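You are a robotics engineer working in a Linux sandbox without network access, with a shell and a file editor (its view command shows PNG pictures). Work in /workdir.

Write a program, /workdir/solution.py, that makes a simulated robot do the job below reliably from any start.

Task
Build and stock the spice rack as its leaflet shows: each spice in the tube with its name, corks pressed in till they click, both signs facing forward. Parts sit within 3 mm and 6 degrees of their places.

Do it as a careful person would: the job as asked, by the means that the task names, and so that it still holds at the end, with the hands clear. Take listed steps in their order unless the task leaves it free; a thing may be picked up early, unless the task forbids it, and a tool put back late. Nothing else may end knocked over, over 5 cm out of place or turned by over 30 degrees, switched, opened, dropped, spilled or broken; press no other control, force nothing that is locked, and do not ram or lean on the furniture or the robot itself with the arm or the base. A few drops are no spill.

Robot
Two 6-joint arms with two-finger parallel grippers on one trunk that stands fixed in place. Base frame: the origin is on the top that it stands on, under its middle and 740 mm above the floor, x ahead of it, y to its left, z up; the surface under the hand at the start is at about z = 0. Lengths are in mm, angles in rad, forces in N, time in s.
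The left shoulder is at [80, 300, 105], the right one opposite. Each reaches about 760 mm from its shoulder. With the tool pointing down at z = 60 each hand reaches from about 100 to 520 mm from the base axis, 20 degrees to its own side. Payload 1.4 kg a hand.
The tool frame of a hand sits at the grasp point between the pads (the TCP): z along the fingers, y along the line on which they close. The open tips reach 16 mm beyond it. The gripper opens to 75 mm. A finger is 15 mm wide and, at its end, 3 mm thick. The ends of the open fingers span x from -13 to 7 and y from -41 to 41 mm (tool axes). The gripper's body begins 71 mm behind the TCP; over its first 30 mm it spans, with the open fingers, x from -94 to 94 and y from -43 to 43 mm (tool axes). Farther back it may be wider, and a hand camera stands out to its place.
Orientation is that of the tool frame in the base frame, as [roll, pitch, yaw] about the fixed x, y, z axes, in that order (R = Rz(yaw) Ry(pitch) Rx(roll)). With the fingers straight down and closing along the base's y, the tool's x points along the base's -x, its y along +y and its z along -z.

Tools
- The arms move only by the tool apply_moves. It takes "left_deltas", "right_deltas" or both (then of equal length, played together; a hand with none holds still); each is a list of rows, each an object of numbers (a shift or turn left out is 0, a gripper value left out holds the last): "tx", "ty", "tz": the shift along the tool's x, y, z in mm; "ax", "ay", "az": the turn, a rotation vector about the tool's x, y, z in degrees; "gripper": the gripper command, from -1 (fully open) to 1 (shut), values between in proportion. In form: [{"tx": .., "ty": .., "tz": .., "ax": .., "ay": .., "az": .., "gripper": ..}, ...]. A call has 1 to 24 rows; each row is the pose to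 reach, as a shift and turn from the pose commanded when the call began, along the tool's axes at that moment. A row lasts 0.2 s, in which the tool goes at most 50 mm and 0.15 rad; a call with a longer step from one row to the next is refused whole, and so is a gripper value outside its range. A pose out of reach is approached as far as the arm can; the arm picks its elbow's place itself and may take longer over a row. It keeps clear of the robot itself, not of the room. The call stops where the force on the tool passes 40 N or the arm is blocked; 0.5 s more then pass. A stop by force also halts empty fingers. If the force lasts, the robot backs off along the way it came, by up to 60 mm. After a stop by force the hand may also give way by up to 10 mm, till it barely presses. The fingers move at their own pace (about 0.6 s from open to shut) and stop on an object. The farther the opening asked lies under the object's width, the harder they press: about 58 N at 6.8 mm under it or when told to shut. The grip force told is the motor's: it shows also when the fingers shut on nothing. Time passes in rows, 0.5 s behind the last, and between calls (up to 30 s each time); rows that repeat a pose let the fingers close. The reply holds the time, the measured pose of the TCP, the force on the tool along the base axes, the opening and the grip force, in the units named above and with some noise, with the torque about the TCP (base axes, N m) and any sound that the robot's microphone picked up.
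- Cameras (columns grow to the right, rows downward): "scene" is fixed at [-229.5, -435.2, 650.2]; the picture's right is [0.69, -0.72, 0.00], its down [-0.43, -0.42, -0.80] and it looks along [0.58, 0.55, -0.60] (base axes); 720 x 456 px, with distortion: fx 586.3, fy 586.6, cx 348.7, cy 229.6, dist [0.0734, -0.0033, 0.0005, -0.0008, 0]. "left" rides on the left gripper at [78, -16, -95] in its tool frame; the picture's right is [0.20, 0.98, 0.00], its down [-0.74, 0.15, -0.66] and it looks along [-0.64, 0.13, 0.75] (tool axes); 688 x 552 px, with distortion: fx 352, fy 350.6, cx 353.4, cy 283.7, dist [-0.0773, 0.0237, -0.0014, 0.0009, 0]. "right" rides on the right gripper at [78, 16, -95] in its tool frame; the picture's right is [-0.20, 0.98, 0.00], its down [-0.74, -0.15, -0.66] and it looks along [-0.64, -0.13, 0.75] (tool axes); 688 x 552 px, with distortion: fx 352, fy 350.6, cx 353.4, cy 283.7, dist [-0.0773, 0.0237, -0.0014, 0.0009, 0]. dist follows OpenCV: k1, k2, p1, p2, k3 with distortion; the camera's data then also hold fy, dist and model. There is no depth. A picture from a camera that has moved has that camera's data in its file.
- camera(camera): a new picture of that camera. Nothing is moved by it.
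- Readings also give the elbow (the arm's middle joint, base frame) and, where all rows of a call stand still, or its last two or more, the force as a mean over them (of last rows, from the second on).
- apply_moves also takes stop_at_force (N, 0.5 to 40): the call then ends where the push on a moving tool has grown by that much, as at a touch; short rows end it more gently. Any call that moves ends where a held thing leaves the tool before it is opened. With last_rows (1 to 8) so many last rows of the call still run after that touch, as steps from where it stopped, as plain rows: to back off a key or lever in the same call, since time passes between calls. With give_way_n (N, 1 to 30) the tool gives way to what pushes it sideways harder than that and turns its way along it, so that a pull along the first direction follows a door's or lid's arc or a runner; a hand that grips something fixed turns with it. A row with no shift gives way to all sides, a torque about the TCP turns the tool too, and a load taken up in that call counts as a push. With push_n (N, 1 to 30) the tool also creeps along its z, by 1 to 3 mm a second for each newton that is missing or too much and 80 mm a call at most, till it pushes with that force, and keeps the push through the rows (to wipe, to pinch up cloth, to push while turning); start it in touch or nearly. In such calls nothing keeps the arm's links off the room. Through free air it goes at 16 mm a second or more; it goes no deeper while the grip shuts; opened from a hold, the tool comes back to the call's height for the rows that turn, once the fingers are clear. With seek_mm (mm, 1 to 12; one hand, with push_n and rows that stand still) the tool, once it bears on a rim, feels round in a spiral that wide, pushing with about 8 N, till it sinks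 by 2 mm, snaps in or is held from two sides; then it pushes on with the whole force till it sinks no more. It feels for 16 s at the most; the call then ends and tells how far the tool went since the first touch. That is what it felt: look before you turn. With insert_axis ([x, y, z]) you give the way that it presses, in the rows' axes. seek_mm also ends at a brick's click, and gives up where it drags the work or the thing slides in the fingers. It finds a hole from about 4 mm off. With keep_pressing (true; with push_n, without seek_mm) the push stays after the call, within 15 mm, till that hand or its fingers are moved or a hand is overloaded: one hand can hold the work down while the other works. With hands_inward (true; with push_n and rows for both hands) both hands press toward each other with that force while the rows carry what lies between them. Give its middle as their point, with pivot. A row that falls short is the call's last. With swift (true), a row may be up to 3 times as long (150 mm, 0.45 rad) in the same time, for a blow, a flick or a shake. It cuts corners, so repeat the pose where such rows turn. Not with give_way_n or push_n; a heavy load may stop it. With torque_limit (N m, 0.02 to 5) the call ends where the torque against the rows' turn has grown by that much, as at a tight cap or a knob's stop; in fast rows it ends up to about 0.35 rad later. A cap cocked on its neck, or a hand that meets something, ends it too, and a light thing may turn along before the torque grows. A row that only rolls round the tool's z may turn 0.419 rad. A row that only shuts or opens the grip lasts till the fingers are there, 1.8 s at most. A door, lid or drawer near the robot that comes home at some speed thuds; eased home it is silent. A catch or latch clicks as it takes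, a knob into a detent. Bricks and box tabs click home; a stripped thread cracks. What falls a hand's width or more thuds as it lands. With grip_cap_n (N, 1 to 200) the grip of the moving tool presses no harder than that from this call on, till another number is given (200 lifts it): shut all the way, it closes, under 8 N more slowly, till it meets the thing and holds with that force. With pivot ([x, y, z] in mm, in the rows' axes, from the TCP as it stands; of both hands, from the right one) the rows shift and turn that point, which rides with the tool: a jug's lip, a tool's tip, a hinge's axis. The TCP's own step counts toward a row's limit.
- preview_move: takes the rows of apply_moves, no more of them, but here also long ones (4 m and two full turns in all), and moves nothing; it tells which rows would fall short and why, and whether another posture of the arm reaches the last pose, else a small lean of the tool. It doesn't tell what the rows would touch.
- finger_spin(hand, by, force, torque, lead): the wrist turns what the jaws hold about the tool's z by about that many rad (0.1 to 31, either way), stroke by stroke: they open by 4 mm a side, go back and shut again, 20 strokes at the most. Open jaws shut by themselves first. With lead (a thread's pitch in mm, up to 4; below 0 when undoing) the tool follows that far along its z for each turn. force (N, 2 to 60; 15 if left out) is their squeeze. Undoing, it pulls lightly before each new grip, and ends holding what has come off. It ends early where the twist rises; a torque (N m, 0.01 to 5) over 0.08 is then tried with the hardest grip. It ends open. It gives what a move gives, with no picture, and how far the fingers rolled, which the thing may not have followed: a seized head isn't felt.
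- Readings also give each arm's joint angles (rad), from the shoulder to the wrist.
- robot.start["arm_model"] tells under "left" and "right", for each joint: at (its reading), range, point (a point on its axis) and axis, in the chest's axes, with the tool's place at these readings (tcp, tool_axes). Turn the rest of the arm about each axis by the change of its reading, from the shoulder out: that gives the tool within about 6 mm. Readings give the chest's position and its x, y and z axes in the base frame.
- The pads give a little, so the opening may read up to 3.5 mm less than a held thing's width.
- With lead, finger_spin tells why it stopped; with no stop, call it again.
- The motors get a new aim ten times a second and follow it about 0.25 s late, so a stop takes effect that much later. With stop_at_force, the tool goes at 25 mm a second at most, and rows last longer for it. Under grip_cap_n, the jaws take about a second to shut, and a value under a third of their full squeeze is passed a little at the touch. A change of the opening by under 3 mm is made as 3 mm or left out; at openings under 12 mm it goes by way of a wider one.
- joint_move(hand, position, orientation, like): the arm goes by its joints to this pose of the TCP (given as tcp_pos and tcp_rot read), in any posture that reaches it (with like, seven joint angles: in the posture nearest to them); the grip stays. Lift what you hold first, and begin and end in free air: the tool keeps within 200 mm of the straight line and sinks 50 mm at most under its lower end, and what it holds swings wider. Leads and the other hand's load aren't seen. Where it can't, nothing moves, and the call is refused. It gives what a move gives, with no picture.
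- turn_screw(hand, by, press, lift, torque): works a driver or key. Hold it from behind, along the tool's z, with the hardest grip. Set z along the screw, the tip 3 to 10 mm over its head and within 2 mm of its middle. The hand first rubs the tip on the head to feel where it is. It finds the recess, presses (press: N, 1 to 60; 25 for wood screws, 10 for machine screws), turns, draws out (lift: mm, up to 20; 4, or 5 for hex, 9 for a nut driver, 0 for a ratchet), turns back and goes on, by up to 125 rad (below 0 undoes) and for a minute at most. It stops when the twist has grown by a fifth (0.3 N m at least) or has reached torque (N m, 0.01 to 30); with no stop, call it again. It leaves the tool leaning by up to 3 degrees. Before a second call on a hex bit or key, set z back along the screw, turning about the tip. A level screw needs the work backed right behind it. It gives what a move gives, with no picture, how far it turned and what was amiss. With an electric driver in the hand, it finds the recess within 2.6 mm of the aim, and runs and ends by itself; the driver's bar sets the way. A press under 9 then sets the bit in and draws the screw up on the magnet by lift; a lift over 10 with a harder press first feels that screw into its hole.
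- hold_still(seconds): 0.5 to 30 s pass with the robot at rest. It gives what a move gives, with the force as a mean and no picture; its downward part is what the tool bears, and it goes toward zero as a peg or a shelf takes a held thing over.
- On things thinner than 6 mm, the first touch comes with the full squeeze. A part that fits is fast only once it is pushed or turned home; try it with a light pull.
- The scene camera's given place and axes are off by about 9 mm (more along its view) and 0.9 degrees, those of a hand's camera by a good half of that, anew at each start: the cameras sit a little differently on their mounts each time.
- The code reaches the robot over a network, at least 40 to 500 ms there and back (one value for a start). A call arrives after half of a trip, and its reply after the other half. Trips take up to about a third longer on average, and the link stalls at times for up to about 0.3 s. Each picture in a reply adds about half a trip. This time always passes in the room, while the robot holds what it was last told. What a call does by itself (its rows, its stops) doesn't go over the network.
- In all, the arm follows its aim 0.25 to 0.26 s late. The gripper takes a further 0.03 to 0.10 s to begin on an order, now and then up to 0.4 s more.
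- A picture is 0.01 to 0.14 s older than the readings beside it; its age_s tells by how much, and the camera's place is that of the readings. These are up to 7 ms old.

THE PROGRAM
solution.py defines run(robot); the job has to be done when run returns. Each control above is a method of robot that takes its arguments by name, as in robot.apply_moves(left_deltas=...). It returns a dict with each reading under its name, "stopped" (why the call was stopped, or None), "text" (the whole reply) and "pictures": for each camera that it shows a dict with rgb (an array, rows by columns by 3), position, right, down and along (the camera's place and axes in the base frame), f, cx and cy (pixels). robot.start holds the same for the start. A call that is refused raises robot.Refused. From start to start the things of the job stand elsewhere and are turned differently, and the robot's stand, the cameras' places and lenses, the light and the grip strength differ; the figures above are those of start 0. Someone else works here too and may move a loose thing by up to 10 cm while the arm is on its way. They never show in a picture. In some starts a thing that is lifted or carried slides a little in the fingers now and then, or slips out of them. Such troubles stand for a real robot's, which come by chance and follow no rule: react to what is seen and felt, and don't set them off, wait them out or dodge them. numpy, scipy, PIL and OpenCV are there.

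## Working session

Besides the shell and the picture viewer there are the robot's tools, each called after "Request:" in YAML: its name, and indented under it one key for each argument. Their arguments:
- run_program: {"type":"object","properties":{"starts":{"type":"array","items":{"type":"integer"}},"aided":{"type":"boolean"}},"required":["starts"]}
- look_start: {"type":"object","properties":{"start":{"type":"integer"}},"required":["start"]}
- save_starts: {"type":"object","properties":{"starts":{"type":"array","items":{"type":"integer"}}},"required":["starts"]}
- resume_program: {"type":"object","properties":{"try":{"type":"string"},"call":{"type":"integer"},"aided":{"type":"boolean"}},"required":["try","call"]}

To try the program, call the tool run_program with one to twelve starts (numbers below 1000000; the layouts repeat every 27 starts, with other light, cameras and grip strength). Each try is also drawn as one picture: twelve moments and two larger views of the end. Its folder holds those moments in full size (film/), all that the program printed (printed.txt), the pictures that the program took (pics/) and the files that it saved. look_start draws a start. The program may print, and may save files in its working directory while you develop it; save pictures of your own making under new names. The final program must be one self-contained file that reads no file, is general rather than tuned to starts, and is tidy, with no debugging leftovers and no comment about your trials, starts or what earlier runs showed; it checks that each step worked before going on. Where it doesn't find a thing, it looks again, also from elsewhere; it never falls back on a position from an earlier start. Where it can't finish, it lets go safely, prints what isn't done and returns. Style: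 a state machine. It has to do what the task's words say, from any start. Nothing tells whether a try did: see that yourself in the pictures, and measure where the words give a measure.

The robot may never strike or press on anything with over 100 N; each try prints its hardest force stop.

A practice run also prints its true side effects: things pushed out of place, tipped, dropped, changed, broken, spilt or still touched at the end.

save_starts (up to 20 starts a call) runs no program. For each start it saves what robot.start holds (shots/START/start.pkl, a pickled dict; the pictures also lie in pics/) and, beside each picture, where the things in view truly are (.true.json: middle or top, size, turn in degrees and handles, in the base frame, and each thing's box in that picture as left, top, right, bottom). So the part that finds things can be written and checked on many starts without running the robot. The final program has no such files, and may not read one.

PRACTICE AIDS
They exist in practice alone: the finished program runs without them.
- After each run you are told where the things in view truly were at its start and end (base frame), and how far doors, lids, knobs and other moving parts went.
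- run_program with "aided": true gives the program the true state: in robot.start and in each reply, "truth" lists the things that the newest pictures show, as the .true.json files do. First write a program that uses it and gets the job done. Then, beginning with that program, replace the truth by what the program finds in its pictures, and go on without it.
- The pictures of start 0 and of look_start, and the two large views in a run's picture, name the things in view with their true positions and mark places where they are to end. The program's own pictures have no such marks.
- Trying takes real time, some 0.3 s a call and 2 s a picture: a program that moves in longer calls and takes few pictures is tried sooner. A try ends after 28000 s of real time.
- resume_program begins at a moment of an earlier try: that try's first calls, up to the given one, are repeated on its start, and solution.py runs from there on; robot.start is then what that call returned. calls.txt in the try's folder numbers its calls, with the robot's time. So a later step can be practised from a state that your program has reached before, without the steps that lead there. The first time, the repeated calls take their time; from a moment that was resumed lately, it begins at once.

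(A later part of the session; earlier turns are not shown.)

```bash
cd /workdir && cat src/wrap.py tools/dev.py tools/build.sh tools/pecks.py tools/tr.py
```

```text
# ======================= dev wrapper =======================
import pickle, time, os, traceback, sys, resource
np.set_printoptions(precision=1,suppress=True,linewidth=200)
LOGF=open('trace.txt','w');TRUTH={};NC=[0];ST={'t':0,'n':0};t00=time.time()
def L(*a): print(*[np.round(x,2) if isinstance(x,(float,np.floating)) else x for x in a],file=LOGF,flush=True)
def err(T,G): return np.r_[T[:3,3]-G[:3,3],np.degrees(turn_vector(T[:3,:3]@G[:3,:3].T))]
class Rec:
    def __init__(s,r): s.r=r; s.start=r.start; s.Refused=r.Refused
    def __getattr__(s,n):
        def f(**k):
            NC[0]+=1
            try: o=getattr(s.r,n)(**k)
            except s.Refused as e: L('   REFUSED',n,e);raise
            if 't' in o: ST['t']=o['t']
            if o.get('stopped'): L('   STOPPED',NC[0],o['stopped'])
            if o.get('heard'): L('   heard',NC[0],o['heard'],sys._getframe(3).f_locals.get('force',''))
            if n=='preview_move' and 'every row' not in o['text']: L('   preview',o['text'][:200])
            if n=='camera':
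                ST['n']+=1;ST['truth']=o.get('truth')
                pickle.dump({k:v for k,v in o['pictures'][k['camera']].items() if k!='rgb'}|{'truth':o.get('truth')},open('pd/%03d.pkl'%NC[0],'wb'))
            return o
        return f
_locate=locate;_widely=locate_widely;QUIET=[False];SHOT=[0]
def locate(pictures,shape,T,spread,others,slacks=(),frame=None):
    R,f=_locate(pictures,shape,T,spread,others,slacks,frame);f.spread=spread
    if sys._getframe(1).f_code.co_name!='locate_widely': mark(pictures,shape,R,f,others,sys._getframe(1))
    return R,f
def locate_widely(picture,shape,T,spreads,others,frame,slacks=(6,3)):
    R,f=_widely(picture,shape,T,spreads,others,frame,slacks);mark([picture],shape,R,f,others,sys._getframe(1));return R,f
def mark(pictures,shape,R,f,others,fr):
    if QUIET[0]: return
    who=fr.f_code.co_name
    L('    %-12s sup %.2f n %3d'%(who+(':'+fr.f_locals['part'].name if who=='judge' else ''),f.support,f.count),f.x*f.spread*[1,1,1,57.3,57.3,57.3],'w%g'%f.spread[0])
    for p in pictures[-1:]:
        if not hasattr(p,'marks'): p.marks=[]
        p.marks.append(p.project(apply(R,visible_edges(p,shape,R,others)[:,:3])))
_picture=Arm.picture
def flush_marks(arm):
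    p=arm.last_picture
    if p is not None and hasattr(p,'marks'):
        im=p.rgb[...,::-1].copy()
        for uv,c in zip(p.marks,itertools.cycle([(0,255,0),(255,0,255),(0,255,255),(255,255,0)])):
            for u,v in uv: cv2.circle(im,(int(u*16),int(v*16)),10,c,-1,cv2.LINE_AA,4)
        cv2.imwrite('mk/%03d.jpg'%p.call,im[::-1,::-1]);del p.marks
def picture(arm):
    flush_marks(arm);p=_picture(arm);p.call=NC[0]
    pickle.dump((arm.hand,arm.gap),open('pd/%03d.gap'%NC[0],'wb'))
    if not QUIET[0]: L('   pic',NC[0])
    return p
Arm.picture=picture
class Abort(BaseException): pass
LIMIT=[10,1100]
def wrap_state(name):
    f=getattr(Job,name)
    def g(self):
        if ST.get('tr',0)>LIMIT[0] or NC[0]>LIMIT[1] or os.path.exists('/workdir/STOP'): raise Abort('dev limit')
        QUIET[0]=name in('survey','search','wake')
        if name not in('choose','insert','withdraw','press'): L(name.upper(),'#%d t%d r%d'%(NC[0],ST['t'],time.time()-t00),getattr(self.wanted if name=='search' else self.part,'name',''),
           *([self.part.T[:3,3]] if name=='reach' else [self.pecks] if name=='aim' else []))
        if name=='choose':
            pickle.dump(([(a.calibration.__dict__,a.q,a.aim,a.bias) for a in self.arms],[(t.T,getattr(t,'fitted',0),t.last_place) for t in self.bench.parts+self.bench.stands],[(t.shape.solids[0].centre,t.shape.solids[0].half,t.T) for t in self.bench.scenery[3:]]),open('pd/%03d.state'%NC[0],'wb'))
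        try: return f(self)
        except (Trouble,self.arm.robot.Refused) as e: L('  TROUBLE',e);ST['tr']=ST.get('tr',0)+1;raise
        except Exception as e: L('  TROUBLE BUG',traceback.format_exc());raise Abort(traceback.format_exc()[-400:])
    setattr(Job,name,g)
for s in State:
    if s is not State.DONE: wrap_state(s.name.lower())
def after(cls,name,say):
    f=getattr(cls,name)
    def g(self,*a,**k):
        r=f(self,*a,**k);say(self,r,*a,**k);return r
    setattr(cls,name,g)
def rel(j): return err(j.hold.part_pose(),j.hold.T)
after(Job,'sink',lambda j,r,h,*a:L('   sink',h,r,rel(j),np.array(j.hold.nudge)[:2]))
after(Bench,'tube_sway',lambda b,r,*a:L('   sway',r))
after(Bench,'lean',lambda b,r,*a:L('   lean',r/DEG))
after(Job,'press',lambda j,r:L('   pressed',rel(j)))
after(Arm,'shut',lambda a,r,s:L('   gap',a.gap))
after(Bench,'assign',lambda b,r,ps,ss:ps and L('   sightings',ps[0].name,' '.join('%d@%d,%d,%d(%d,%d)'%(100*s.support,*s.T[:3,3],*(100*s.tint)) for s in ss)))
after(Job,'plan',lambda j,r,p,*a,**k:L('   plan',p.name,'NONE' if not r else '|'.join('%s%d(%.1f,%.1f)'%(l.pick.arm.hand[0],math.degrees(math.acos(-l.place.tool()[2,2])),l.pick.cost,l.place.cost) for l in r),'cpu%d'%time.process_time()))
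_follow=Arm.follow
def follow(arm,way,pace=.8):
    _follow(arm,way,pace)
    e=np.degrees(arm.q-arm.aim)
    if np.abs(e).max()>1.5: L('   follow lag',e)
Arm.follow=follow
NAMES={'rack base':'rack base','rack upright':'upright','top rail':'rail','red-labelled tube':'red tube','blue-labelled tube':'blue tube','green-labelled tube':'green tube','long cinnamon bark':'cinnamon','vanilla pod bundle':'vanilla','lemongrass stalk':'lemongrass','cork stopper':'cork','header sign':'header sign','price sign':'price sign'}
def run(robot):
    for d in('pd','mk'): os.makedirs(d,exist_ok=True)
    robot=Rec(robot);job=Job(robot)
    if 'HOOK' in globals(): HOOK(job)
    try: job.run()
    except Abort as e: print('ABORT',e)
    for a in job.arms: flush_marks(a)
    L('END t%d r%d cpu%d mem%d calls%d'%(ST['t'],time.time()-t00,time.process_time(),resource.getrusage(0).ru_maxrss/1024,NC[0]))
import sys,pickle,glob,time,warnings,os
sys.path.insert(0,'/workdir/tools')
from lib_all import *
import lib_all
from PIL import Image
from mont import mont
np.set_printoptions(precision=2,suppress=True,linewidth=170)
def load(run): return pickle.load(open(f'/workdir/runs/{run}/log.pkl','rb'))
def tcp(r,h): return pose(Rotation.from_euler('xyz',r[h+'_tcp_rot']).as_matrix(), r[h+'_tcp_pos'])
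def shots(run):
    out=[];last=None
    for tag,r in load(run):
        if 'left_tcp_pos' in r: last=r
        for c,p in r['pictures'].items(): out.append((c,p,last,r))
    return out
def truth(run):
    d={}
    for tag,r in load(run):
        for t in r.get('truth',[]) or []: d[(t['name'],tuple(t['centre']))]=t
    return list(d.values())
RUNS=sorted((r.split('/')[-1] for r in glob.glob('/workdir/runs/006_*')),key=lambda r:int(r.split('start')[1]))
def calibrated(run,verbose=False):
    S=shots(run);cal={}
    f=f'/workdir/runs/{run}/cal.pkl'
    if os.path.exists(f) and not verbose:
        cal,b,Ts=pickle.load(open(f,'rb'))
        b.pictures=[Picture(s[1],cal[s[0]],s[2][s[0]+'_finger_gap']) for s in S[9:] if s[0]!='scene']
        for p,T in zip(b.pictures,Ts): p.T=T
        return cal,b
    for h in SIDE:
        M=[untwist(inv(tcp(s[2],h))@told_pose(s[1])) for s in S if s[0]==h];cal[h]=Calibration(h,twist(np.mean(M,0)))
        t=time.time();sup=fit_mount(cal[h],[Picture(s[1],cal[h],s[2][h+'_finger_gap']) for s in S[3:9] if s[0]==h])
        if verbose>1: print(run,h,'%.2f %.1fs'%(sup,time.time()-t),untwist(inv(cal[h].told_mount)@cal[h].mount)*[1,1,1,57.3,57.3,57.3])
    P=[Picture(s[1],cal[s[0]],s[2][s[0]+'_finger_gap']) for s in S[9:] if s[0]!='scene']
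    t=time.time();b=Bundle(P);t1=time.time();b.solve((30,20,10,6,3,2,1,.7));b.mark_table();b.solve((3,1.5,.7))
    from types import SimpleNamespace as NS
    flats=[]
    for name,shape in (('rack base',BASE),('top rail',RAIL)):
        T=true_pose([t for t in things(run) if t['name']==name][0]);sp=np.array([5,5,3,.5*DEG,.5*DEG,1*DEG])
        V=[view_of(p,shape,T,sp) for p in P];V=[v for v in V if len(v[1])>100];x=search_edges(V,6,(8,4,4),200)*sp
        flats.append(NS(shape=shape,T=slid(T,x[[0,1,5]])))
    b.solve((3,3,2,2,1.5,1,1,.7,.7,.7),flats)
    if verbose:
        pts=b.points[b.sure()];tb=pts[(abs(pts[:,2])<7)&(pts[:,1]>330)]
        print('  %.1f+%.1fs'%(t1-t,time.time()-t1),len(b.points),len(pts),'inl %.2f'%(b.miss<1).mean(),'min/pic',np.sort(np.bincount(b.seen_in,b.miss<1))[:3],'nudge %.2f'%b.x[30:].std(),'table',len(tb),np.percentile(tb[:,2],[25,50,75]) if len(tb) else 0)
        for k in (0,1): print('    ',(b.x[15*k:15*k+15]*ARM_SPREAD*([57.3]*6+[1]*6+[57.3]*3)).round(1))
    b.pictures=None;pickle.dump((cal,b,[p.T for p in P]),open(f,'wb'));b.pictures=P
    return cal,b
LAY=pickle.load(open('/workdir/view/layouts.pkl','rb'))
def things(run):
    d={}
    for t in LAY[int(run.split('start')[1])%27]+truth(run):
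        if 'size' in t: d[(t['name'],tuple(t['centre']))]=t
    return list(d.values())
def virtual(p,c,size,n=400):
    z=unit(c-p.T[:3,3]);x=unit(np.cross(z,Z));y=np.cross(z,x)
    g=np.linspace(-size,size,n);P=c+g[None,:,None]*x+g[:,None,None]*y
    uv=p.project(P).astype(np.float32);im=cv2.remap(p.rgb,uv[...,0],uv[...,1],cv2.INTER_CUBIC)
    def to(Q):
        d=Q-p.T[:3,3];d=d/(d@z)[...,None]*norm(c-p.T[:3,3]);return np.stack([d@x,d@y],-1)/size*(n-1)/2+(n-1)/2
    return im,to
def true_pose(t):
    return pose(rot_z(t['yaw']*DEG),[t['centre'][0],t['centre'][1],t['foot_top_z'][0]])
def view_of(p,shape,T,spread):
    e=shape.outline(apply(inv(T),p.T[:3,3]));e=e[p.shows(p.project(apply(T,e[:,:3])))]
    C=inv(p.T)@T
    return p,e,lambda x:C@twist(x*spread)
def draw(im,uv,col=(0,255,0),k=1):
    for u,v in uv: cv2.circle(im,(int(round(((u+.5)*k-.5)*16)),int(round(((v+.5)*k-.5)*16))),12,col,-1,cv2.LINE_AA,4)
def ang(r,h='left'):
    q=np.array(r[h+'_joint angles']);sg=-SIDE[h];return np.array([sg*q[0],q[1],q[3],q[4],sg*(q[5]-math.pi/2),sg*q[6]])
def rectify(p,F,ext,res):
    xs=np.arange(ext[0],ext[1],res);ys=np.arange(ext[3],ext[2],-res);P=apply(F,np.stack([*np.meshgrid(xs,ys),np.zeros((len(ys),len(xs)))],-1))
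    uv=p.project(P).astype(np.float32);im=cv2.remap(p.rgb,uv[...,0],uv[...,1],cv2.INTER_CUBIC).astype(np.float32);im[~p.shows(uv)]=np.nan;return im
def ruled(im,ext,res,step=10):
    im=np.nan_to_num(im).astype(np.uint8).copy()
    for x in np.arange(np.ceil(ext[0]/step)*step,ext[1],step):
        u=int(round((x-ext[0])/res));cv2.putText(im,'%d'%x,(u-8,12),0,0.35,(0,0,255))
        for y in np.arange(np.ceil(ext[2]/step)*step,ext[3],step):
            v=int(round((ext[3]-y)/res));cv2.circle(im,(u,v),1,(0,255,255),-1)
            if x<ext[0]+step: cv2.putText(im,'%d'%y,(2,v+3),0,0.35,(0,0,255))
    return Image.fromarray(im)
warnings.simplefilter('ignore')
from types import SimpleNamespace as NS
NAMES={'rack base':'rack base','rack upright':'upright','top rail':'rail','red-labelled tube':'red tube','blue-labelled tube':'blue tube','green-labelled tube':'green tube','long cinnamon bark':'cinnamon','vanilla pod bundle':'vanilla','lemongrass stalk':'lemongrass','cork stopper':'cork','header sign':'header sign','price sign':'price sign'}
def is_named(p,t): return t['name'] in NAMES and (p.name.startswith('cork') if t['name']=='cork stopper' else p.name.endswith(NAMES[t['name']]) and not p.name.startswith('cork'))
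def world_from_truth(th):
    parts=kit()
    for t in th:
        for p in parts:
            if p.T is None and is_named(p,t): p.T=true_pose(t);break
    P={p.name:p for p in parts};st=[]
    st.append(Thing('card stand',CARD_STAND,P['header sign'].T@pose(None,(0,-69,-5))))
    for n,y in (('vanilla',0),('cinnamon',-90)):
        if P[n].T is not None: st.append(Thing('filling stand',FILLING_STAND,P[n].T@pose(None,(-30,y,-5))));break
    return parts[0],parts[1:],st
class FakeRobot:
    def __init__(self,s): self.start=pickle.load(open(f'/workdir/shots/{s}/start.pkl','rb'))
def leaflets_for(s):
    run=f'006_start{s}'
    if run in RUNS:
        cal,b=calibrated(run);base,parts,st=world_from_truth(things(run));return find_leaflets(b.points[b.sure()],[t for t in [base]+parts+st if t.T is not None])
    base=[t for t in LAY[s] if t['name']=='rack base'][0]
    R=np.c_[-Y,[.866,0,-.5],[.5,0,.866]]
    return [Thing('leaflet',Shape([box(1400,12,0,330,0,5)],[]),pose(R,[max(base['centre'][0]+95,480),100,0]))]
def layout(s):
    rb=FakeRobot(s);arms=[Arm(rb,h) for h in SIDE];base,parts,st=world_from_truth(things(f'006_start{s}') if f'006_start{s}' in RUNS else LAY[s])
    if base.T[1,0]>0: base.T=base.T@pose(rot_z(math.pi))
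    return arms,base,parts,fixtures()+st+leaflets_for(s)+[base]
def unpack(o):
    return {**o,'pictures':{c:{**p,'rgb':cv2.imdecode(p['rgb'],1)} for c,p in o.get('pictures',{}).items()}}
SURV={int(r.split('start')[1])%27:r.split('/')[-1] for r in glob.glob('/workdir/runs/006_*')+glob.glob('/workdir/runs/011_*')+glob.glob('/workdir/runs/012_*')}
def raw_survey(s):
    """arms with mounts, survey pictures (uncalibrated), truth"""
    run=SURV[s];arms={h:Arm(FakeRobot(s),h) for h in SIDE};tr=list(LAY[s])
    if run[:3]=='006':
        S=[(x[0],x[1],x[2]) for x in shots(run)[3:] if x[0]!='scene'];tr+=truth(run)
    else:
        S=[];last=None
        for n,k,o in load(run)[1]:
            if 'left_tcp_pos' in o: last=o
            if n=='camera': S.append((k['camera'],unpack(o)['pictures'][k['camera']],last));tr+=o.get('truth',[])
    for h,a in arms.items():
        F=[x for x in S if x[0]==h][:3]
        a.calibration=Calibration(h,twist(np.mean([untwist(inv(tcp(x[2],h))@told_pose(x[1])) for x in F],0)))
        a.sup=fit_mount(a.calibration,[Picture(x[1],a.calibration,x[2][h+'_finger_gap']) for x in F])
    P=[Picture(x[1],arms[x[0]].calibration,x[2][x[0]+'_finger_gap']) for x in S[6:]]
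    return list(arms.values()),P,list({(t['name'],tuple(t['centre'])):t for t in tr if 'size' in t}.values())
def slim(P):
    for p in P: p.clear=None
def fat(P):
    for p in P: p.__dict__.pop('smooth',None)
def surveyed(s):
    arms,P,B,tr,pts=pickle.load(open(f'/workdir/view/sv{s}.pkl','rb'));fat(P)
    N=Bench()
    for a,b in zip(N.parts+N.stands,B): a.T=b
    N.scenery+=find_leaflets(pts,N.things())
    return arms,P,N,tr
def off(p,tr,T=None):
    T=p.T if T is None else T
    c=[true_pose(t) for t in tr if is_named(p,t)]
    if T is None or not c: return np.full(3,np.nan)
    return min((T[:3,3]-x[:3,3] for x in c),key=norm)
def layout2(s):
    arms,P,B,tr=surveyed(s);f=f'/workdir/view/cl{s}.pkl'
    for a in arms: a.barred=[];a.shunned=[];a.calibration=Calibration(a.hand,np.eye(4))
    base,parts,st=world_from_truth(tr)
    for p,q in zip(B.parts,[base]+parts):
        if p.step in (4,6): p.T=q.T
    if not os.path.exists(f):
        B.map_clutter(Overview(P,TABLE_LOW,TABLE_HIGH));pickle.dump(B.clutter,open(f,'wb'))
    B.clutter=pickle.load(open(f,'rb'))
    return arms,P,B,tr
def why(arm,T,way,gap,things):
    qs=[arm.calibration.angles(P) for P in (T,shifted(T,way))]
    if any(q is None for q in qs): return 'reach'
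    r=np.min([np.minimum(q-JOINT_LOW,JOINT_HIGH-q) for q in qs],0)/DEG
    if r.min()<1.5: return 'j%d:%d'%(r.argmin()+1,r.min())
    if min(q[2] for q in qs)<.48: return 'stretch'
    Ps=[Posture(arm,q,gap) for q in np.linspace(*qs,4)]
    if min(p.berth() for p in Ps)<40: return 'berth'
    c=min((min(p.clearance([t]) for p in Ps),t.name[:6]) for t in things);return '%s:%.0f'%c[::-1]
def diag(arm,part,site):
    for g in part.kind.grips:
        for T in site.poses:
            G=T@g.tool;w=why(arm,G,site.rise*Z,g.width,site.things)
            if w[0]!='j' and w!='reach': print(' ',g.tool[:3,3].round(),g.tool[:3,2].round(1),g.tool[:3,1].round(),'%.1f'%g.cost,w,[(e.round()[[0,2]].tolist(),why(arm,G,G[:3,:3]@e,g.width+12,site.things)) for e in g.exits])
def run_state(run,n=None):
    fs=sorted(glob.glob(f'/workdir/runs/{run}/pd/*.state'),key=lambda f:int(f.split('/')[-1][:-6]))
    f=fs[0] if n is None else [f for f in fs if int(f.split('/')[-1][:-6])<=n][-1]
    A,T,S=pickle.load(open(f,'rb'));arms=[Arm(FakeRobot(0),h) for h in SIDE];B=Bench()
    for a,(c,q,aim,bias) in zip(arms,A): a.calibration.__dict__.update(c);a.q,a.aim,a.bias=q,aim,bias
    for t,(x,f,l) in zip(B.parts+B.stands,T): t.T,t.fitted,t.last_place=x,f,l
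    B.scenery+=[Thing('leaflet',Shape([Solid(c,h,False)]),x) for c,h,x in S]
    return arms,B
def run_pic(run,n,arms):
    d=pickle.load(open(f'/workdir/runs/{run}/pd/%03d.pkl'%n,'rb'));h,gap=pickle.load(open(f'/workdir/runs/{run}/pd/%03d.gap'%n,'rb'))
    ns=sorted(int(f.split('/')[-1][:-4]) for f in glob.glob(f'/workdir/runs/{run}/pd/*.pkl'))
    fs=sorted((f for f in glob.glob(f'/workdir/runs/{run}/pics/*.png') if '/000_' not in f),key=lambda f:int(f.split('/')[-1].split('_')[0]))
    d['rgb']=np.array(Image.open(fs[ns.index(n)]).convert('RGB'));assert h in fs[ns.index(n)].split('/')[-1]
    p=Picture(d,[a for a in arms if a.hand==h][0].calibration,gap);p.truth=d['truth'] or [];return p
def trace(run):
    """[(state, part name, call of picture)]"""
    out=[];st=None
    for l in open(f'/workdir/runs/{run}/trace.txt'):
        w=l.split()
        if l[0].isupper() and len(w)>3 and w[1][0]=='#': st=(w[0],' '.join(itertools.takewhile(lambda x:x.isalpha(),w[4:])))
        elif w[:1]==['pic']: out.append((*st,int(w[1])))
    return out
def run_survey(run):
    """arms with mounts and the uncalibrated survey pictures of a dev run"""
    D=f'/workdir/runs/{run}';ns=sorted(int(f.split('/')[-1][:-4]) for f in glob.glob(D+'/pd/*.pkl'))
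    fs=sorted((f for f in glob.glob(D+'/pics/*.png') if '/000_' not in f),key=lambda f:int(f.split('/')[-1].split('_')[0]))
    arms={h:Arm(FakeRobot(0),h) for h in SIDE};S=[];tr=[]
    for n,f in list(zip(ns,fs)):
        d=pickle.load(open(D+'/pd/%03d.pkl'%n,'rb'));d['rgb']=np.array(Image.open(f).convert('RGB'));h='left' if 'left' in f.split('/')[-1] else 'right'
        g=pickle.load(open(D+'/pd/%03d.gap'%n,'rb'))[1] if os.path.exists(D+'/pd/%03d.gap'%n) else None
        S.append((h,d,g));tr+=d['truth'] or []
        if sum(s[2] is not None for s in S)==24: break
    for h,a in arms.items():
        F=[s for s in S if s[0]==h and s[2] is None][-3:]
        T=polar_pose(h,25*SIDE[h],250,300,65)
        told=TOLD[h];a.calibration=Calibration(h,told)
        a.sup=fit_mount(a.calibration,[Picture(x[1],a.calibration,g) for x,g in zip(F,(75,37.5,7.5))])
    return list(arms.values()),[Picture(d,arms[h].calibration,g) for h,d,g in S if g is not None],list({(t['name'],tuple(t['centre'])):t for t in tr if 'size' in t}.values())
TOLD={a.hand:a.calibration.told_mount for a in run_state('013_start40')[0]}
#!/bin/bash
cd /workdir; cat lib/*.py > tools/lib_all.py
[ "$1" = sol ] && cp tools/lib_all.py solution.py
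[ "$1" = dev ] && cat tools/lib_all.py src/wrap.py $2 > solution.py
true
import sys,glob,re,collections
for pat in sys.argv[1:]:
  for d in sorted(glob.glob(f'/workdir/runs/{pat}*')):
    try: L=open(d+'/trace.txt').read().split('\n')
    except: continue
    out=collections.OrderedDict();cur=None;st=None
    for l in L:
        m=re.match(r'([A-Z_]+) #\d+ t\d+ r\d+ ([a-z ]+?)( [lr]-?\d+\(.*|$)',l)
        if m: st,cur=m[1],m[2]
        if st=='FIT' and 'settle_fit' in l or st=='FIT' and l.startswith('   sink') and float(l.split()[1])>0: out[cur]=out.get(cur,0)+1
    tr=[l.strip()[8:60] for l in L if 'TROUBLE' in l]
    print(d.split('/')[-1],' '.join('%s:%d'%(''.join(w[0] for w in k.split() if w not in('of','the')) if ' ' in k else k[:3],v) for k,v in out.items()),'|',dict(collections.Counter(tr)),'|',[l for l in L if l.startswith('END')])
import pickle,glob,sys
def truths(run):
    for f in sorted(glob.glob(f'/workdir/runs/{run}/pd/*.pkl'),key=lambda f:int(f.split('/')[-1][:-4])):
        yield int(f.split('/')[-1][:-4]),pickle.load(open(f,'rb'))['truth'] or []
if __name__=='__main__':
    last=None
    for n,tr in truths(sys.argv[1]):
        c=[(t['centre'],t.get('tilt')) for t in tr if sys.argv[2] in t['name']]
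        if c and c!=last: print(n,c);last=c
```

```bash
cd /workdir && cat lib/40_vision.py lib/30_shapes.py lib/20_hand.py
```

```text
# ---------------------------------------------------------------------------------------------
# Pictures and edge fitting
# ---------------------------------------------------------------------------------------------

ORIENTATIONS = 8


def told_pose(data):
    u, _, v = np.linalg.svd(np.c_[data["right"], data["down"], data["along"]])
    return pose(u @ v, data["position"])


def sample(image, uv):
    uv = np.asarray(uv, np.float32)
    flat = uv.reshape(-1, 2)
    padded = np.resize(np.r_[flat, np.zeros((1, 2), np.float32)], (len(flat) // 512 + 1, 512, 2))
    out = cv2.remap(image, padded, None, cv2.INTER_LINEAR, borderMode=cv2.BORDER_REPLICATE)
    return out.reshape((-1,) + image.shape[2:])[:len(flat)].reshape(uv.shape[:-1] + image.shape[2:])


def edge_maps(image, contrast):
    """For each orientation, how clear an edge runs through each pixel, from 0 to 1."""
    gx, gy = (cv2.Sobel(image, -1, *d, scale=1 / 8) for d in ((1, 0), (0, 1)))
    xx, xy, yy = (cv2.transform(a * b, np.ones((1, 3))) for a, b in ((gx, gx), (gx, gy), (gy, gy)))
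    level = contrast * (cv2.transform(image, np.full((1, 3), 1 / 3)) + 30)
    angles = np.arange(ORIENTATIONS) * math.pi / ORIENTATIONS
    across = [np.sqrt(np.abs(float(s * s) * xx - float(2 * s * c) * xy + float(c * c) * yy))
              for s, c in zip(np.sin(angles), np.cos(angles))]
    e = np.stack([np.maximum(across[k] - 1.5 * across[k - ORIENTATIONS // 2], 0) / level for k in range(ORIENTATIONS)]) ** 2
    return e / (1 + e)


class Picture:
    """A picture from a hand camera, with the joint angles and the opening that it was taken at."""

    def __init__(self, data, calibration, gap):
        self.rgb = np.ascontiguousarray(data["rgb"], np.uint8)
        self.focal = np.array([data["f"], data.get("fy", data["f"])], float)
        self.centre = np.array([data["cx"], data["cy"]], float)
        self.dist = np.array(data.get("dist", np.zeros(5)), float)
        self.calibration = calibration
        self.hand = calibration.hand
        self.gap = gap
        self.q = inverse(self.hand, told_pose(data) @ inv(calibration.told_mount))
        self.T = calibration.camera(self.q)
        self.clear = None

    @functools.lru_cache(7)
    def smooth(self):
        return cv2.GaussianBlur(self.rgb.astype(np.float32), (0, 0), 0.8)

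    def pixels(self, c):
        """The pixels of points given in the camera's frame."""
        n = np.clip(c[..., :2] / np.maximum(c[..., 2:], 1.0), -3, 3)
        x, y = n[..., 0], n[..., 1]
        k1, k2, p1, p2, k3 = self.dist
        r2 = x * x + y * y
        gain = 1 + r2 * (k1 + r2 * (k2 + r2 * k3))
        bent = np.stack([x * gain + 2 * p1 * x * y + p2 * (r2 + 2 * x * x),
                         y * gain + 2 * p2 * x * y + p1 * (r2 + 2 * y * y)], -1)
        return np.where(c[..., 2:] > 1.0, bent * self.focal + self.centre, -1e3)

    def project(self, points):
        return self.pixels((points - self.T[:3, 3]) @ self.T[:3, :3])

    def rays(self, uv):
        K = np.array([[self.focal[0], 0, self.centre[0]], [0, self.focal[1], self.centre[1]], [0, 0, 1]])
        return cv2.undistortPoints(np.asarray(uv, float)[:, None], K, self.dist)[:, 0]

    def index(self, uv):
        h, w = self.rgb.shape[:2]
        return np.clip(uv[..., 1] + 0.5, 0, h - 1).astype(int), np.clip(uv[..., 0] + 0.5, 0, w - 1).astype(int)

    def clear_mask(self):
        """Where the picture isn't covered by the hand that took it."""
        if self.clear is None:
            covered = np.zeros(self.rgb.shape[:2], np.uint8)
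            for piece in fingers(self.gap) + list(PALM_PIECES):
                uv = self.pixels(apply(inv(self.calibration.mount), piece))
                cv2.fillConvexPoly(covered, cv2.convexHull(np.rint(uv[uv[:, 0] != -1e3]).astype(np.int32)), 1)
            covered[[0, -1]] = covered[:, [0, -1]] = 1
            self.clear = cv2.dilate(covered, np.ones((9, 9), np.uint8)) == 0
        return self.clear

    def shows(self, uv):
        return self.clear_mask()[self.index(uv)]

    @functools.lru_cache(14)
    def edge_strength(self, slack):
        """For each orientation, how clear an edge runs within so many pixels, from 0 to 255."""
        disc = cv2.getStructuringElement(cv2.MORPH_ELLIPSE, (2 * slack + 1, 2 * slack + 1))
        return np.stack([cv2.GaussianBlur(cv2.dilate((255 * e).astype(np.uint8), disc), (0, 0), 0.3 + slack / 2)
                         for e in edge_maps(self.smooth(), 0.03)])

    def edge_score(self, c, along, slack):
        """How clear the edges are at samples that are given in the camera's frame."""
        uv = self.pixels(c)
        d = along[..., :2] * c[..., 2:] - c[..., :2] * along[..., 2:]
        k = np.rint(np.arctan2(d[..., 1], d[..., 0]) * ORIENTATIONS / math.pi).astype(int) % ORIENTATIONS
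        return self.edge_strength(slack)[(k, *self.index(uv))] / 255.0, uv

    def nearest_edges(self, uv, normal, reach):
        """For each pixel: the offset along its normal of the best edge near it, and that edge's weight."""
        d = np.arange(-reach - 1.5, reach + 1.6, 0.5)
        sideways = np.array([-1.5, 0, 1.5])[:, None, None, None] * (normal[:, ::-1] * [1, -1])[:, None]
        profile = sample(self.smooth(), uv[:, None] + d[:, None] * normal[:, None] + sideways).mean(0)
        slope = norm(profile[:, 4:] - profile[:, :-4]) / (0.04 * (profile[:, 2:-2].mean(2) + 30))
        left, mid, right = slope[:, :-2], slope[:, 1:-1], slope[:, 2:]
        d = d[3:-3]
        merit = np.where((mid >= left) & (mid > right), mid / (mid + 4), 0) * np.exp(-(d / reach) ** 2)
        best = np.arange(len(uv)), merit.argmax(1)
        bend = np.minimum(left[best] - 2 * mid[best] + right[best], -1e-6)
        offset = d[best[1]] + np.clip(0.25 * (left[best] - right[best]) / bend, -0.25, 0.25)
        return offset, np.where(merit[best] > 0, mid[best] ** 2 / (mid[best] ** 2 + 1), 0)


@dataclass
class Fit:
    x: np.ndarray
    support: float
    count: int
    information: np.ndarray


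def edge_terms(picture, edges, to_camera, x, reach):
    """The misses of edge samples in pixels, their weights and their slopes with respect to x."""
    T = to_camera(x)
    uv = picture.pixels(apply(T, edges[:, :3]))
    tangent = unit(picture.pixels(apply(T, edges[:, :3] + 0.1 * edges[:, 3:6])) - uv)
    normal = tangent[:, ::-1] * [1, -1]
    slopes = [((picture.pixels(apply(to_camera(x + 1e-4 * e), edges[:, :3])) - uv) * normal).sum(1) / 1e-4
              for e in np.eye(len(x))]
    return *picture.nearest_edges(uv, normal, reach), np.array(slopes).T


def fit_edges(views, x, reaches=(4, 3, 2, 2), mean=0.0):
    """Fits x, in units of its prior's spread, to views given as (picture, edges, x -> pose in the camera)."""
    views = [view for view in views if len(view[1])]
    if not views:
        return Fit(x, 0.0, 0, np.eye(len(x)))
    for reach in reaches:
        miss, weight, J = map(np.concatenate, zip(*(edge_terms(*view, x, reach) for view in views)))
        step = np.zeros(len(x))
        for _ in range(6):
            w = 0.5 * weight / (1 + ((miss - J @ step) / (0.35 * reach)) ** 2) ** 2
            H = (J.T * w) @ J + np.eye(len(x))
            step = np.linalg.solve(H, J.T @ (w * miss) - (x - mean))
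        x = x + step
    return Fit(x, float(np.mean(weight * np.exp(-((miss - J @ step) / 1.2) ** 2))), len(miss), H)


def search_edges(views, size, slacks, tries=600):
    """A random search for the x of fit_edges, which narrows round by round."""
    rng = np.random.default_rng(size)
    views = [view for view in views if len(view[1])]
    mean, cov, best = np.zeros(size), 1.5 * np.eye(size), np.zeros(size)
    for slack in slacks:
        xs = np.vstack([best, rng.multivariate_normal(mean, cov, tries)])
        score = -0.3 * (xs ** 2).sum(1)
        for picture, edges, to_camera in views:
            few = edges[::len(edges) // 120 + 1]
            Ts = np.array([to_camera(x) for x in xs])
            R = Ts[:, :3, :3].transpose(0, 2, 1)
            score += picture.edge_score(few[:, :3] @ R + Ts[:, None, :3, 3], few[:, 3:6] @ R, slack)[0].sum(1)
        elite = xs[np.argsort(-score)[:tries // 25]]
        best, mean, cov = elite[0], elite.mean(0), 1.5 * np.cov(elite.T) + 0.03 * cov
    return best


def in_sight(picture, points, others):
    """Which points the picture shows, with neither the hand nor one of the other things in the way."""
    eye = picture.T[:3, 3]
    seen = picture.shows(picture.project(points))
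    for other in others:
        if seen.any():
            into = inv(other.T)
            seen &= ~other.shape.hides(apply(into, eye), apply(into, points))
    return seen


def visible_edges(picture, shape, T, others):
    edges = shape.outline(apply(inv(T), picture.T[:3, 3]))
    return edges[in_sight(picture, apply(T, edges[:, :3]), others)]


def locate(pictures, shape, T, spread, others, slacks=(), frame=None):
    """Refines a pose, whose six spreads apply in its own frame or in the given one. Returns it with its fit."""
    frame = T if frame is None else frame
    rest = inv(frame) @ T

    def at(x):
        return frame @ twist(x * spread) @ rest

    def views(x):
        return [(p, visible_edges(p, shape, at(x), others), lambda x, into=inv(p.T): into @ at(x)) for p in pictures]

    x = search_edges(views(np.zeros(6)), 6, slacks, 300) if slacks else np.zeros(6)
    fit = fit_edges(views(fit_edges(views(x), x, (5, 3)).x), x, (4, 3, 2, 2))
    return at(fit.x), fit


def locate_widely(picture, shape, T, spreads, others, frame, slacks=(6, 3)):
    """Like locate, with ever wider spreads (in mm and degrees). A wider one has to fit clearly better to win."""
    best = None
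    for spread in spreads:
        found = locate([picture], shape, T, np.multiply(spread, [1, 1, 1, DEG, DEG, DEG]), others, slacks, frame)
        if best is None or found[1].support > best[1].support + 0.1:
            best = found
        if best[1].support > 0.75:
            break
        slacks = (slacks[0] + 4, *slacks)
    return best


# ---------------------------------------------------------------------------------------------
# Shapes. An edge sample is a row of a point and a direction.
# ---------------------------------------------------------------------------------------------


def line(a, b, step=4.0):
    a, b = np.array(a, float), np.array(b, float)
    n = max(1, round(norm(b - a) / step))
    return np.c_[a + ((np.arange(n) + 0.5) / n)[:, None] * (b - a), np.tile(unit(b - a), (n, 1))]


def circle(x, y, z, radius, step=3.0):
    a = np.linspace(0, 2 * math.pi, round(2 * math.pi * radius / step), endpoint=False)
    return np.c_[x + radius * np.cos(a), y + radius * np.sin(a), 0 * a + z, -np.sin(a), np.cos(a), 0 * a]


def rectangle(x, y, z, length, width, corner=0.0, step=4.0):
    p = np.array([[1, 1, 0], [-1, 1, 0], [-1, -1, 0], [1, -1, 0]]) * [length / 2, width / 2, 0] + [x, y, z]
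    sides = zip(p, np.roll(p, -1, 0))
    return np.vstack([line(a + corner * unit(b - a), b - corner * unit(b - a), step) for a, b in sides])


def posts(length, width, z0, z1, step=4.0):
    return np.vstack([line((x, y, z0), (x, y, z1), step) for x, y in grid([-1, 1], [-1, 1]) * [length / 2, width / 2]])


@dataclass
class Solid:
    """A box, or an upright cylinder, in the frame of its part."""
    centre: np.ndarray
    half: np.ndarray
    round: bool

    def blocks(self, eye, points, margin):
        """Which of the points it hides from the eye."""
        o, d, half = eye - self.centre, points - eye + 1e-9, self.half + margin
        a, b = (-half - o) / d, (half - o) / d
        enter, leave = np.minimum(a, b).max(-1), np.maximum(a, b).min(-1)
        if self.round:
            dd, od = (d[..., :2] ** 2).sum(-1), d[..., :2] @ o[:2]
            root = np.sqrt(np.maximum(od * od - dd * (o[:2] @ o[:2] - half[0] ** 2), 0))
            enter, leave = np.maximum(enter, (-od - root) / dd), np.minimum(leave, (-od + root) / dd)
        return (enter < leave) & (enter < 1) & (leave > 0)

    def distance(self, points):
        d = np.abs(points - self.centre) - self.half
        if self.round:
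            d = np.stack([norm((points - self.centre)[..., :2]) - self.half[0], d[..., 2]], -1)
        return norm(np.maximum(d, 0)) + np.minimum(d.max(-1), 0)

    def surface(self, step=12.0):
        """Points all over its surface."""
        axes = [np.linspace(-1, 1, math.ceil(2 * h / step) + 1) for h in self.half]
        p = grid(*axes)
        p = p[np.abs(p).max(1) == 1]
        if self.round:
            p[:, :2] = unit(p[:, :2]) * np.abs(p[:, :2]).max(1, keepdims=True)
        return self.centre + p * self.half


def box(length, width, z0, z1, x=0.0, y=0.0):
    return Solid(np.array([x, y, (z0 + z1) / 2]), np.array([length, width, z1 - z0]) / 2, False)


def cylinder(diameter, z0, z1):
    return Solid(np.array([0, 0, (z0 + z1) / 2]), np.array([diameter, diameter, z1 - z0]) / 2, True)


class Shape:
    """The form of a thing, whose origin is in the middle of its underside.

    Its skin is where its colour is read, and its screens are those of its solids that can't be seen through.
    """

    def __init__(self, solids, edges=(), skin=None, screens=None):
        self.solids = solids
        self.screens = screens or solids
        self.edges = np.vstack([np.zeros((0, 6)), *edges])
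        self.cloud = np.vstack([s.surface() for s in solids])
        self.skin = self.cloud if skin is None else np.vstack(skin)[:, :3]
        self.height = self.cloud[:, 2].max()
        self.middle = (self.cloud.min(0) + self.cloud.max(0)) / 2
        self.radius = norm(self.cloud - self.middle).max()
        self.round = solids[0].round

    def blocks(self, eye, points, margin):
        return np.any([s.blocks(eye, points, margin) for s in self.solids], 0)

    def hides(self, eye, points):
        return np.any([s.blocks(eye, points, 0.3) for s in self.screens], 0)

    def distance(self, points):
        return np.min([s.distance(points) for s in self.solids], 0)

    def outline(self, eye):
        """The edge samples that can be seen from the eye."""
        rows = [self.edges]
        for s in self.solids[:1] if self.round else ():
            turn_away = math.acos(min(1.0, s.half[0] / max(norm(eye[:2]), 1e-6)))
            for a in math.atan2(eye[1], eye[0]) + np.array([-turn_away, turn_away]):
                p = s.centre + s.half[0] * np.array([math.cos(a), math.sin(a), 0])
                rows.append(line(p - s.half[2] * Z, p + s.half[2] * Z, 3.0))
        rows = np.vstack(rows)
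        return rows[~self.blocks(eye, rows[:, :3], -0.25)]


MORTISE_X = 90.0
SOCKET_X = (-52.0, 0.0, 52.0)
SLOT_Y = 35.0
BAND = (36.5, 58.3)

BASE = Shape([box(216, 92, 0, 22)],
             [rectangle(0, 0, 22, 216, 92, 6, 6), rectangle(0, 0, 0, 216, 92, 6, 10)]
             + [rectangle(x, 0, 22, 13, 31, 1, 3) for x in (-MORTISE_X, MORTISE_X)]
             + [circle(x, 0, 22, 14.5) for x in SOCKET_X]
             + [line((-half, y + side, 22), (half, y + side, 22), 6)
                for half, y in ((49, SLOT_Y), (29, -SLOT_Y)) for side in (-1.8, 1.8)])
RAIL = Shape([box(216, 48, 0, 12)],
             [rectangle(0, 0, 12, 216, 48, 6, 6), rectangle(0, 0, 0, 216, 48, 6, 10)]
             + [rectangle(x, 0, 12, 13, 31, 1, 3) for x in (-MORTISE_X, MORTISE_X)]
             + [circle(x, 0, 12, 15) for x in SOCKET_X])
UPRIGHT = Shape([box(12, 46, 11, 59), box(11.6, 30, 0, 70)],
                [posts(12, 46, 12, 58, 3), posts(12, 30, 60, 69, 3), posts(12, 30, 2, 10, 3), rectangle(0, 0, 70, 11, 29, 1, 2.5),
                 rectangle(0, 0, 1, 11, 29, 1, 2.5), rectangle(0, 0, 11, 12, 46, 0, 3)]
                + [line((-6, y, 59), (6, y, 59), 2.5) for y in (-23, 23)]
                + [line((x, 16 * s, 59), (x, 23 * s, 59), 2.5) for x in (-6, 6) for s in (-1, 1)])
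TUBE = Shape([cylinder(28, 1.5, 105), cylinder(24, 0, 1.5)],
             [circle(0, 0, z, 14.1, 1.5) for z in BAND] + [circle(0, 0, z, 14) for z in (1.5, 105)] + [circle(0, 0, 105.3, 12)],
             [circle(0, 0, z, 14.1) for z in (39.5, 41.5, 53.5, 55.5)], [cylinder(28, *BAND)])
CORK = Shape([cylinder(29.8, 10.5, 23.4), cylinder(20, 0, 10.5), cylinder(26.6, 23.4, 25)],
             [circle(0, 0, z, radius, 1.7) for z, radius in ((25, 13.55), (23.4, 15), (10.5, 14.7), (0, 10))],
             [circle(0, 0, z, 15) for z in (15, 20)] + [circle(0, 0, 25, 8)])
BARK, STALK, PODS = (Shape([cylinder(2 * radius, 0, length)],
                           [circle(0, 0, z, radius, 2) for z in (0, length)] + [circle(0, 0, z, 5.8, 2) for z in ties],
                           [circle(0, 0, z, radius) for z in (28, 34, 40, 46, 52, 72, 77)])
                     for radius, length, ties in ((6, 80, ()), (6, 84, ()), (5.3, 84, (18.5, 21.5, 60.5, 63.5))))
HEADER = Shape([box(100, 3, 0, 170)], [posts(100, 3, 0, 170, 6)] + [rectangle(0, 0, z, 100, 3) for z in (0, 170)])
PRICE = Shape([box(60, 3, 0, 36)], [posts(60, 3, 0, 36, 2.5)] + [rectangle(0, 0, z, 60, 3, 0, 3) for z in (0, 36)])
CARD_STAND = Shape([box(120, 180, 0, 18), box(106, 16, 18, 40, y=69)],
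                   [rectangle(0, 0, 18, 120, 180, 9, 5), rectangle(0, 0, 0, 120, 180, 9, 8)])
FILLING_STAND = Shape([box(112, 250, 0, 18)],
                      [rectangle(0, 0, 18, 112, 250, 9, 6), rectangle(0, 0, 0, 112, 250, 9, 10)]
                      + [circle(-30, y, 18, 14.5) for y in (-90, 0, 90)])


# ---------------------------------------------------------------------------------------------
# The shape of a hand, in tool axes
# ---------------------------------------------------------------------------------------------

OPEN = 75.0


def prism(near, far, step=9.0):
    """Points all over a piece that runs between two rectangles, each given as (z, x0, x1, y0, y1)."""
    near, far = np.array(near, float), np.array(far, float)
    rings = []
    for z, x0, x1, y0, y1 in np.linspace(near, far, math.ceil(abs(far[0] - near[0]) / step) + 1):
        p = grid(*(np.linspace(a, b, math.ceil((b - a) / step) + 1) for a, b in ((x0, x1), (y0, y1))), [z])
        rings.append(p[np.isin(p[:, 0], (x0, x1)) | np.isin(p[:, 1], (y0, y1)) | (z == near[0])])
    return np.vstack(rings)


FINGER_PIECES = (prism((16, -8, 5.5, 0, 3), (-12, -31, 5.5, 0, 7.7), 7),
                 prism((-12, -31, 5.5, 0, 7.7), (-38, -55, 5.5, 0, 18.6), 13),
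                 prism((-38, -55, 5.5, 0, 18.6), (-72, -94, 5.5, 0, 30), 18))
PALM_PIECES = (prism((-68, -94, 6, -48, 48), (-104, -94, 6, -48, 48), 18),
               prism((-104, -75, -13, -31, 31), (-170, -75, -13, -31, 31), 22))
CAMERA_PIECES = (prism((-78, 62, 100, -38, 8), (-125, 62, 112, -38, 8), 18),
                 prism((-105, 0, 62, -25, 5), (-130, 0, 62, -25, 5), 22))
PALM_SECTION = grid(np.linspace(-94, 100, 40), [0], [-67])
FINGER_LINES = {"tip": ((5.06, 3.0, 14.8), (5.27, 6.9, -7.9)), "flank": ((5.32, 9.0, -15.3), (5.39, 22.5, -47.7)),
                "back": ((-13.2, -0.2, 7.5), (-50.5, 2.3, -33.4)), "end": ((3.9, 0.9, 16.0), (4.3, 2.1, 16.0))}


def finger_points(points, gap, side):
    return (np.asarray(points) + [0, gap / 2, 0]) * [1, side, 1]


def fingers(gap):
    return [finger_points(piece, gap, side) for piece in FINGER_PIECES for side in (-1, 1)]


@functools.cache
def hand_cloud(hand, gap):
    return np.vstack(fingers(gap) + list(PALM_PIECES) + [piece * [1, SIDE[hand], 1] for piece in CAMERA_PIECES])


def finger_outline(hand, gap):
    """Samples of those edges of the fingers that their own camera sees against the background."""
    samples = []
    for side in (-1, 1):
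        for name, (a, b) in FINGER_LINES.items():
            if name == "back" and gap < (60 if side * SIDE[hand] < 0 else 30):
                continue
            samples.append(line(finger_points(a, gap, side), finger_points(b, gap, side), 2.0))
    return np.vstack(samples)
```

```bash
cd /workdir && grep -n "price" runs/017_start45/trace.txt | head -5; awk '/REACH.*price/{f=1} f' runs/017_start45/trace.txt | head -70
```

```text
6:   sightings price sign 83@301,166,6(-26,-81)
410:   plan price sign l49(2.6,3.2) cpu78
411:REACH #465 t1378 r833 price sign [301.8 166.1   6.5]
414:GRASP #468 t1385 r837 price sign
420:CARRY #476 t1399 r846 price sign
REACH #465 t1378 r833 price sign [301.8 166.1   6.5]
   pic 468
    spot         sup 0.80 n  62 [-0.7  1.6  0.7 -0.   0.1  1.4] w2.5
GRASP #468 t1385 r837 price sign
   pic 472
    spot         sup 0.93 n  62 [ 0.1 -0.1  0.4 -0.1  0.  -0.1] w1.5
   gap 59.7
   pic 476
    look_at_grip sup 0.93 n  67 [ 0.7  0.2 -0.9  0.   0.1  0. ] w2.5
CARRY #476 t1399 r846 price sign
  TROUBLE the left arm has no free way
RECOVER #476 t1399 r871 price sign
   gap 59.7
REPLAN #479 t1427 r886 price sign
   plan price sign l49(0.0,8.9) cpu103
CARRY #480 t1427 r887 price sign
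  TROUBLE the left arm has no free way
RECOVER #480 t1427 r910 price sign
   gap 59.7
REPLAN #482 t1452 r920 price sign
   plan price sign l49(0.0,3.0)|l39(0.4,4.8) cpu126
CARRY #483 t1452 r921 price sign
SET_DOWN #484 t1455 r922 price sign
   pic 485
    look_at_grip sup 0.90 n  67 [-0.3 -0.   0.3  0.  -0.   0.1] w2.5
   sink -15 False [ 2.2 -5.5  5.2 -1.3 -0.7 -0.1] [0. 0.]
RELEASE #490 t1482 r939 price sign
REACH #492 t1486 r940 price sign [196.   68.    5.6]
   pic 495
    spot         sup 0.53 n  94 [ 8.1 10.3 27.1 -0.1  0.1 -0.8] w5
  TROUBLE the price sign has been moved
RECOVER #495 t1488 r942 price sign
   plan price sign l54(0.4,3.9) cpu127
REACH #497 t1488 r943 price sign [204.1  78.3  32.8]
   pic 500
    spot         sup 0.51 n 105 [ 1.8  4.4 -6.8 -0.   0.  -0.7] w2.5
GRASP #500 t1492 r945 price sign
   pic 504
    spot         sup 0.46 n  98 [ 2.   3.3 -2.4  0.1 -0.  -0.3] w1.5
   gap 0.0
  TROUBLE the fingers missed the price sign
RECOVER #507 t1513 r953 price sign
SEARCH #509 t1517 r954 price sign
   sightings price sign 55@288,-50,0(-31,-76)
   plan price sign r40(0.5,0.5)|l45(0.7,4.0) cpu132
REACH #524 t1550 r975 price sign [288.4 -50.9   0.1]
   pic 527
    spot         sup 0.61 n  91 [ 0.8  8.9 20.1  0.   0.1 -1.4] w5
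  TROUBLE the price sign has been moved
RECOVER #527 t1557 r978 price sign
   plan price sign r40(0.4,0.5)|l45(0.7,4.0) cpu133
REACH #528 t1557 r978 price sign [289.2 -42.   20.2]
   pic 531
    spot         sup 0.41 n  91 [ 7.2  2.   2.4 -0.   0.2 -2. ] w2.5
GRASP #531 t1560 r980 price sign
   pic 535
    spot         sup 0.41 n  86 [ 2.3 -0.8 -0.3 -0.   0.1 -0.5] w1.5
   gap 0.0
  TROUBLE the fingers missed the price sign
RECOVER #539 t1587 r989 price sign
SEARCH #541 t1591 r990 price sign
   sightings price sign 64@282,-99,1(-30,-74)
   plan price sign r40(0.5,0.5)|l40(0.5,4.9) cpu139
REACH #557 t1631 r1014 price sign [282.2 -99.6   1.4]
   pic 562
    spot         sup 0.62 n  91 [ 3.2 -3.8  4.3 -0.1  0.1 -1.9] w2.5
GRASP #562 t1647 r1020 price sign
   pic 567
    spot         sup 0.67 n  91 [-1.2  0.2  1.6 -0.1  0.4 -0.9] w1.5
   gap 0.0
```

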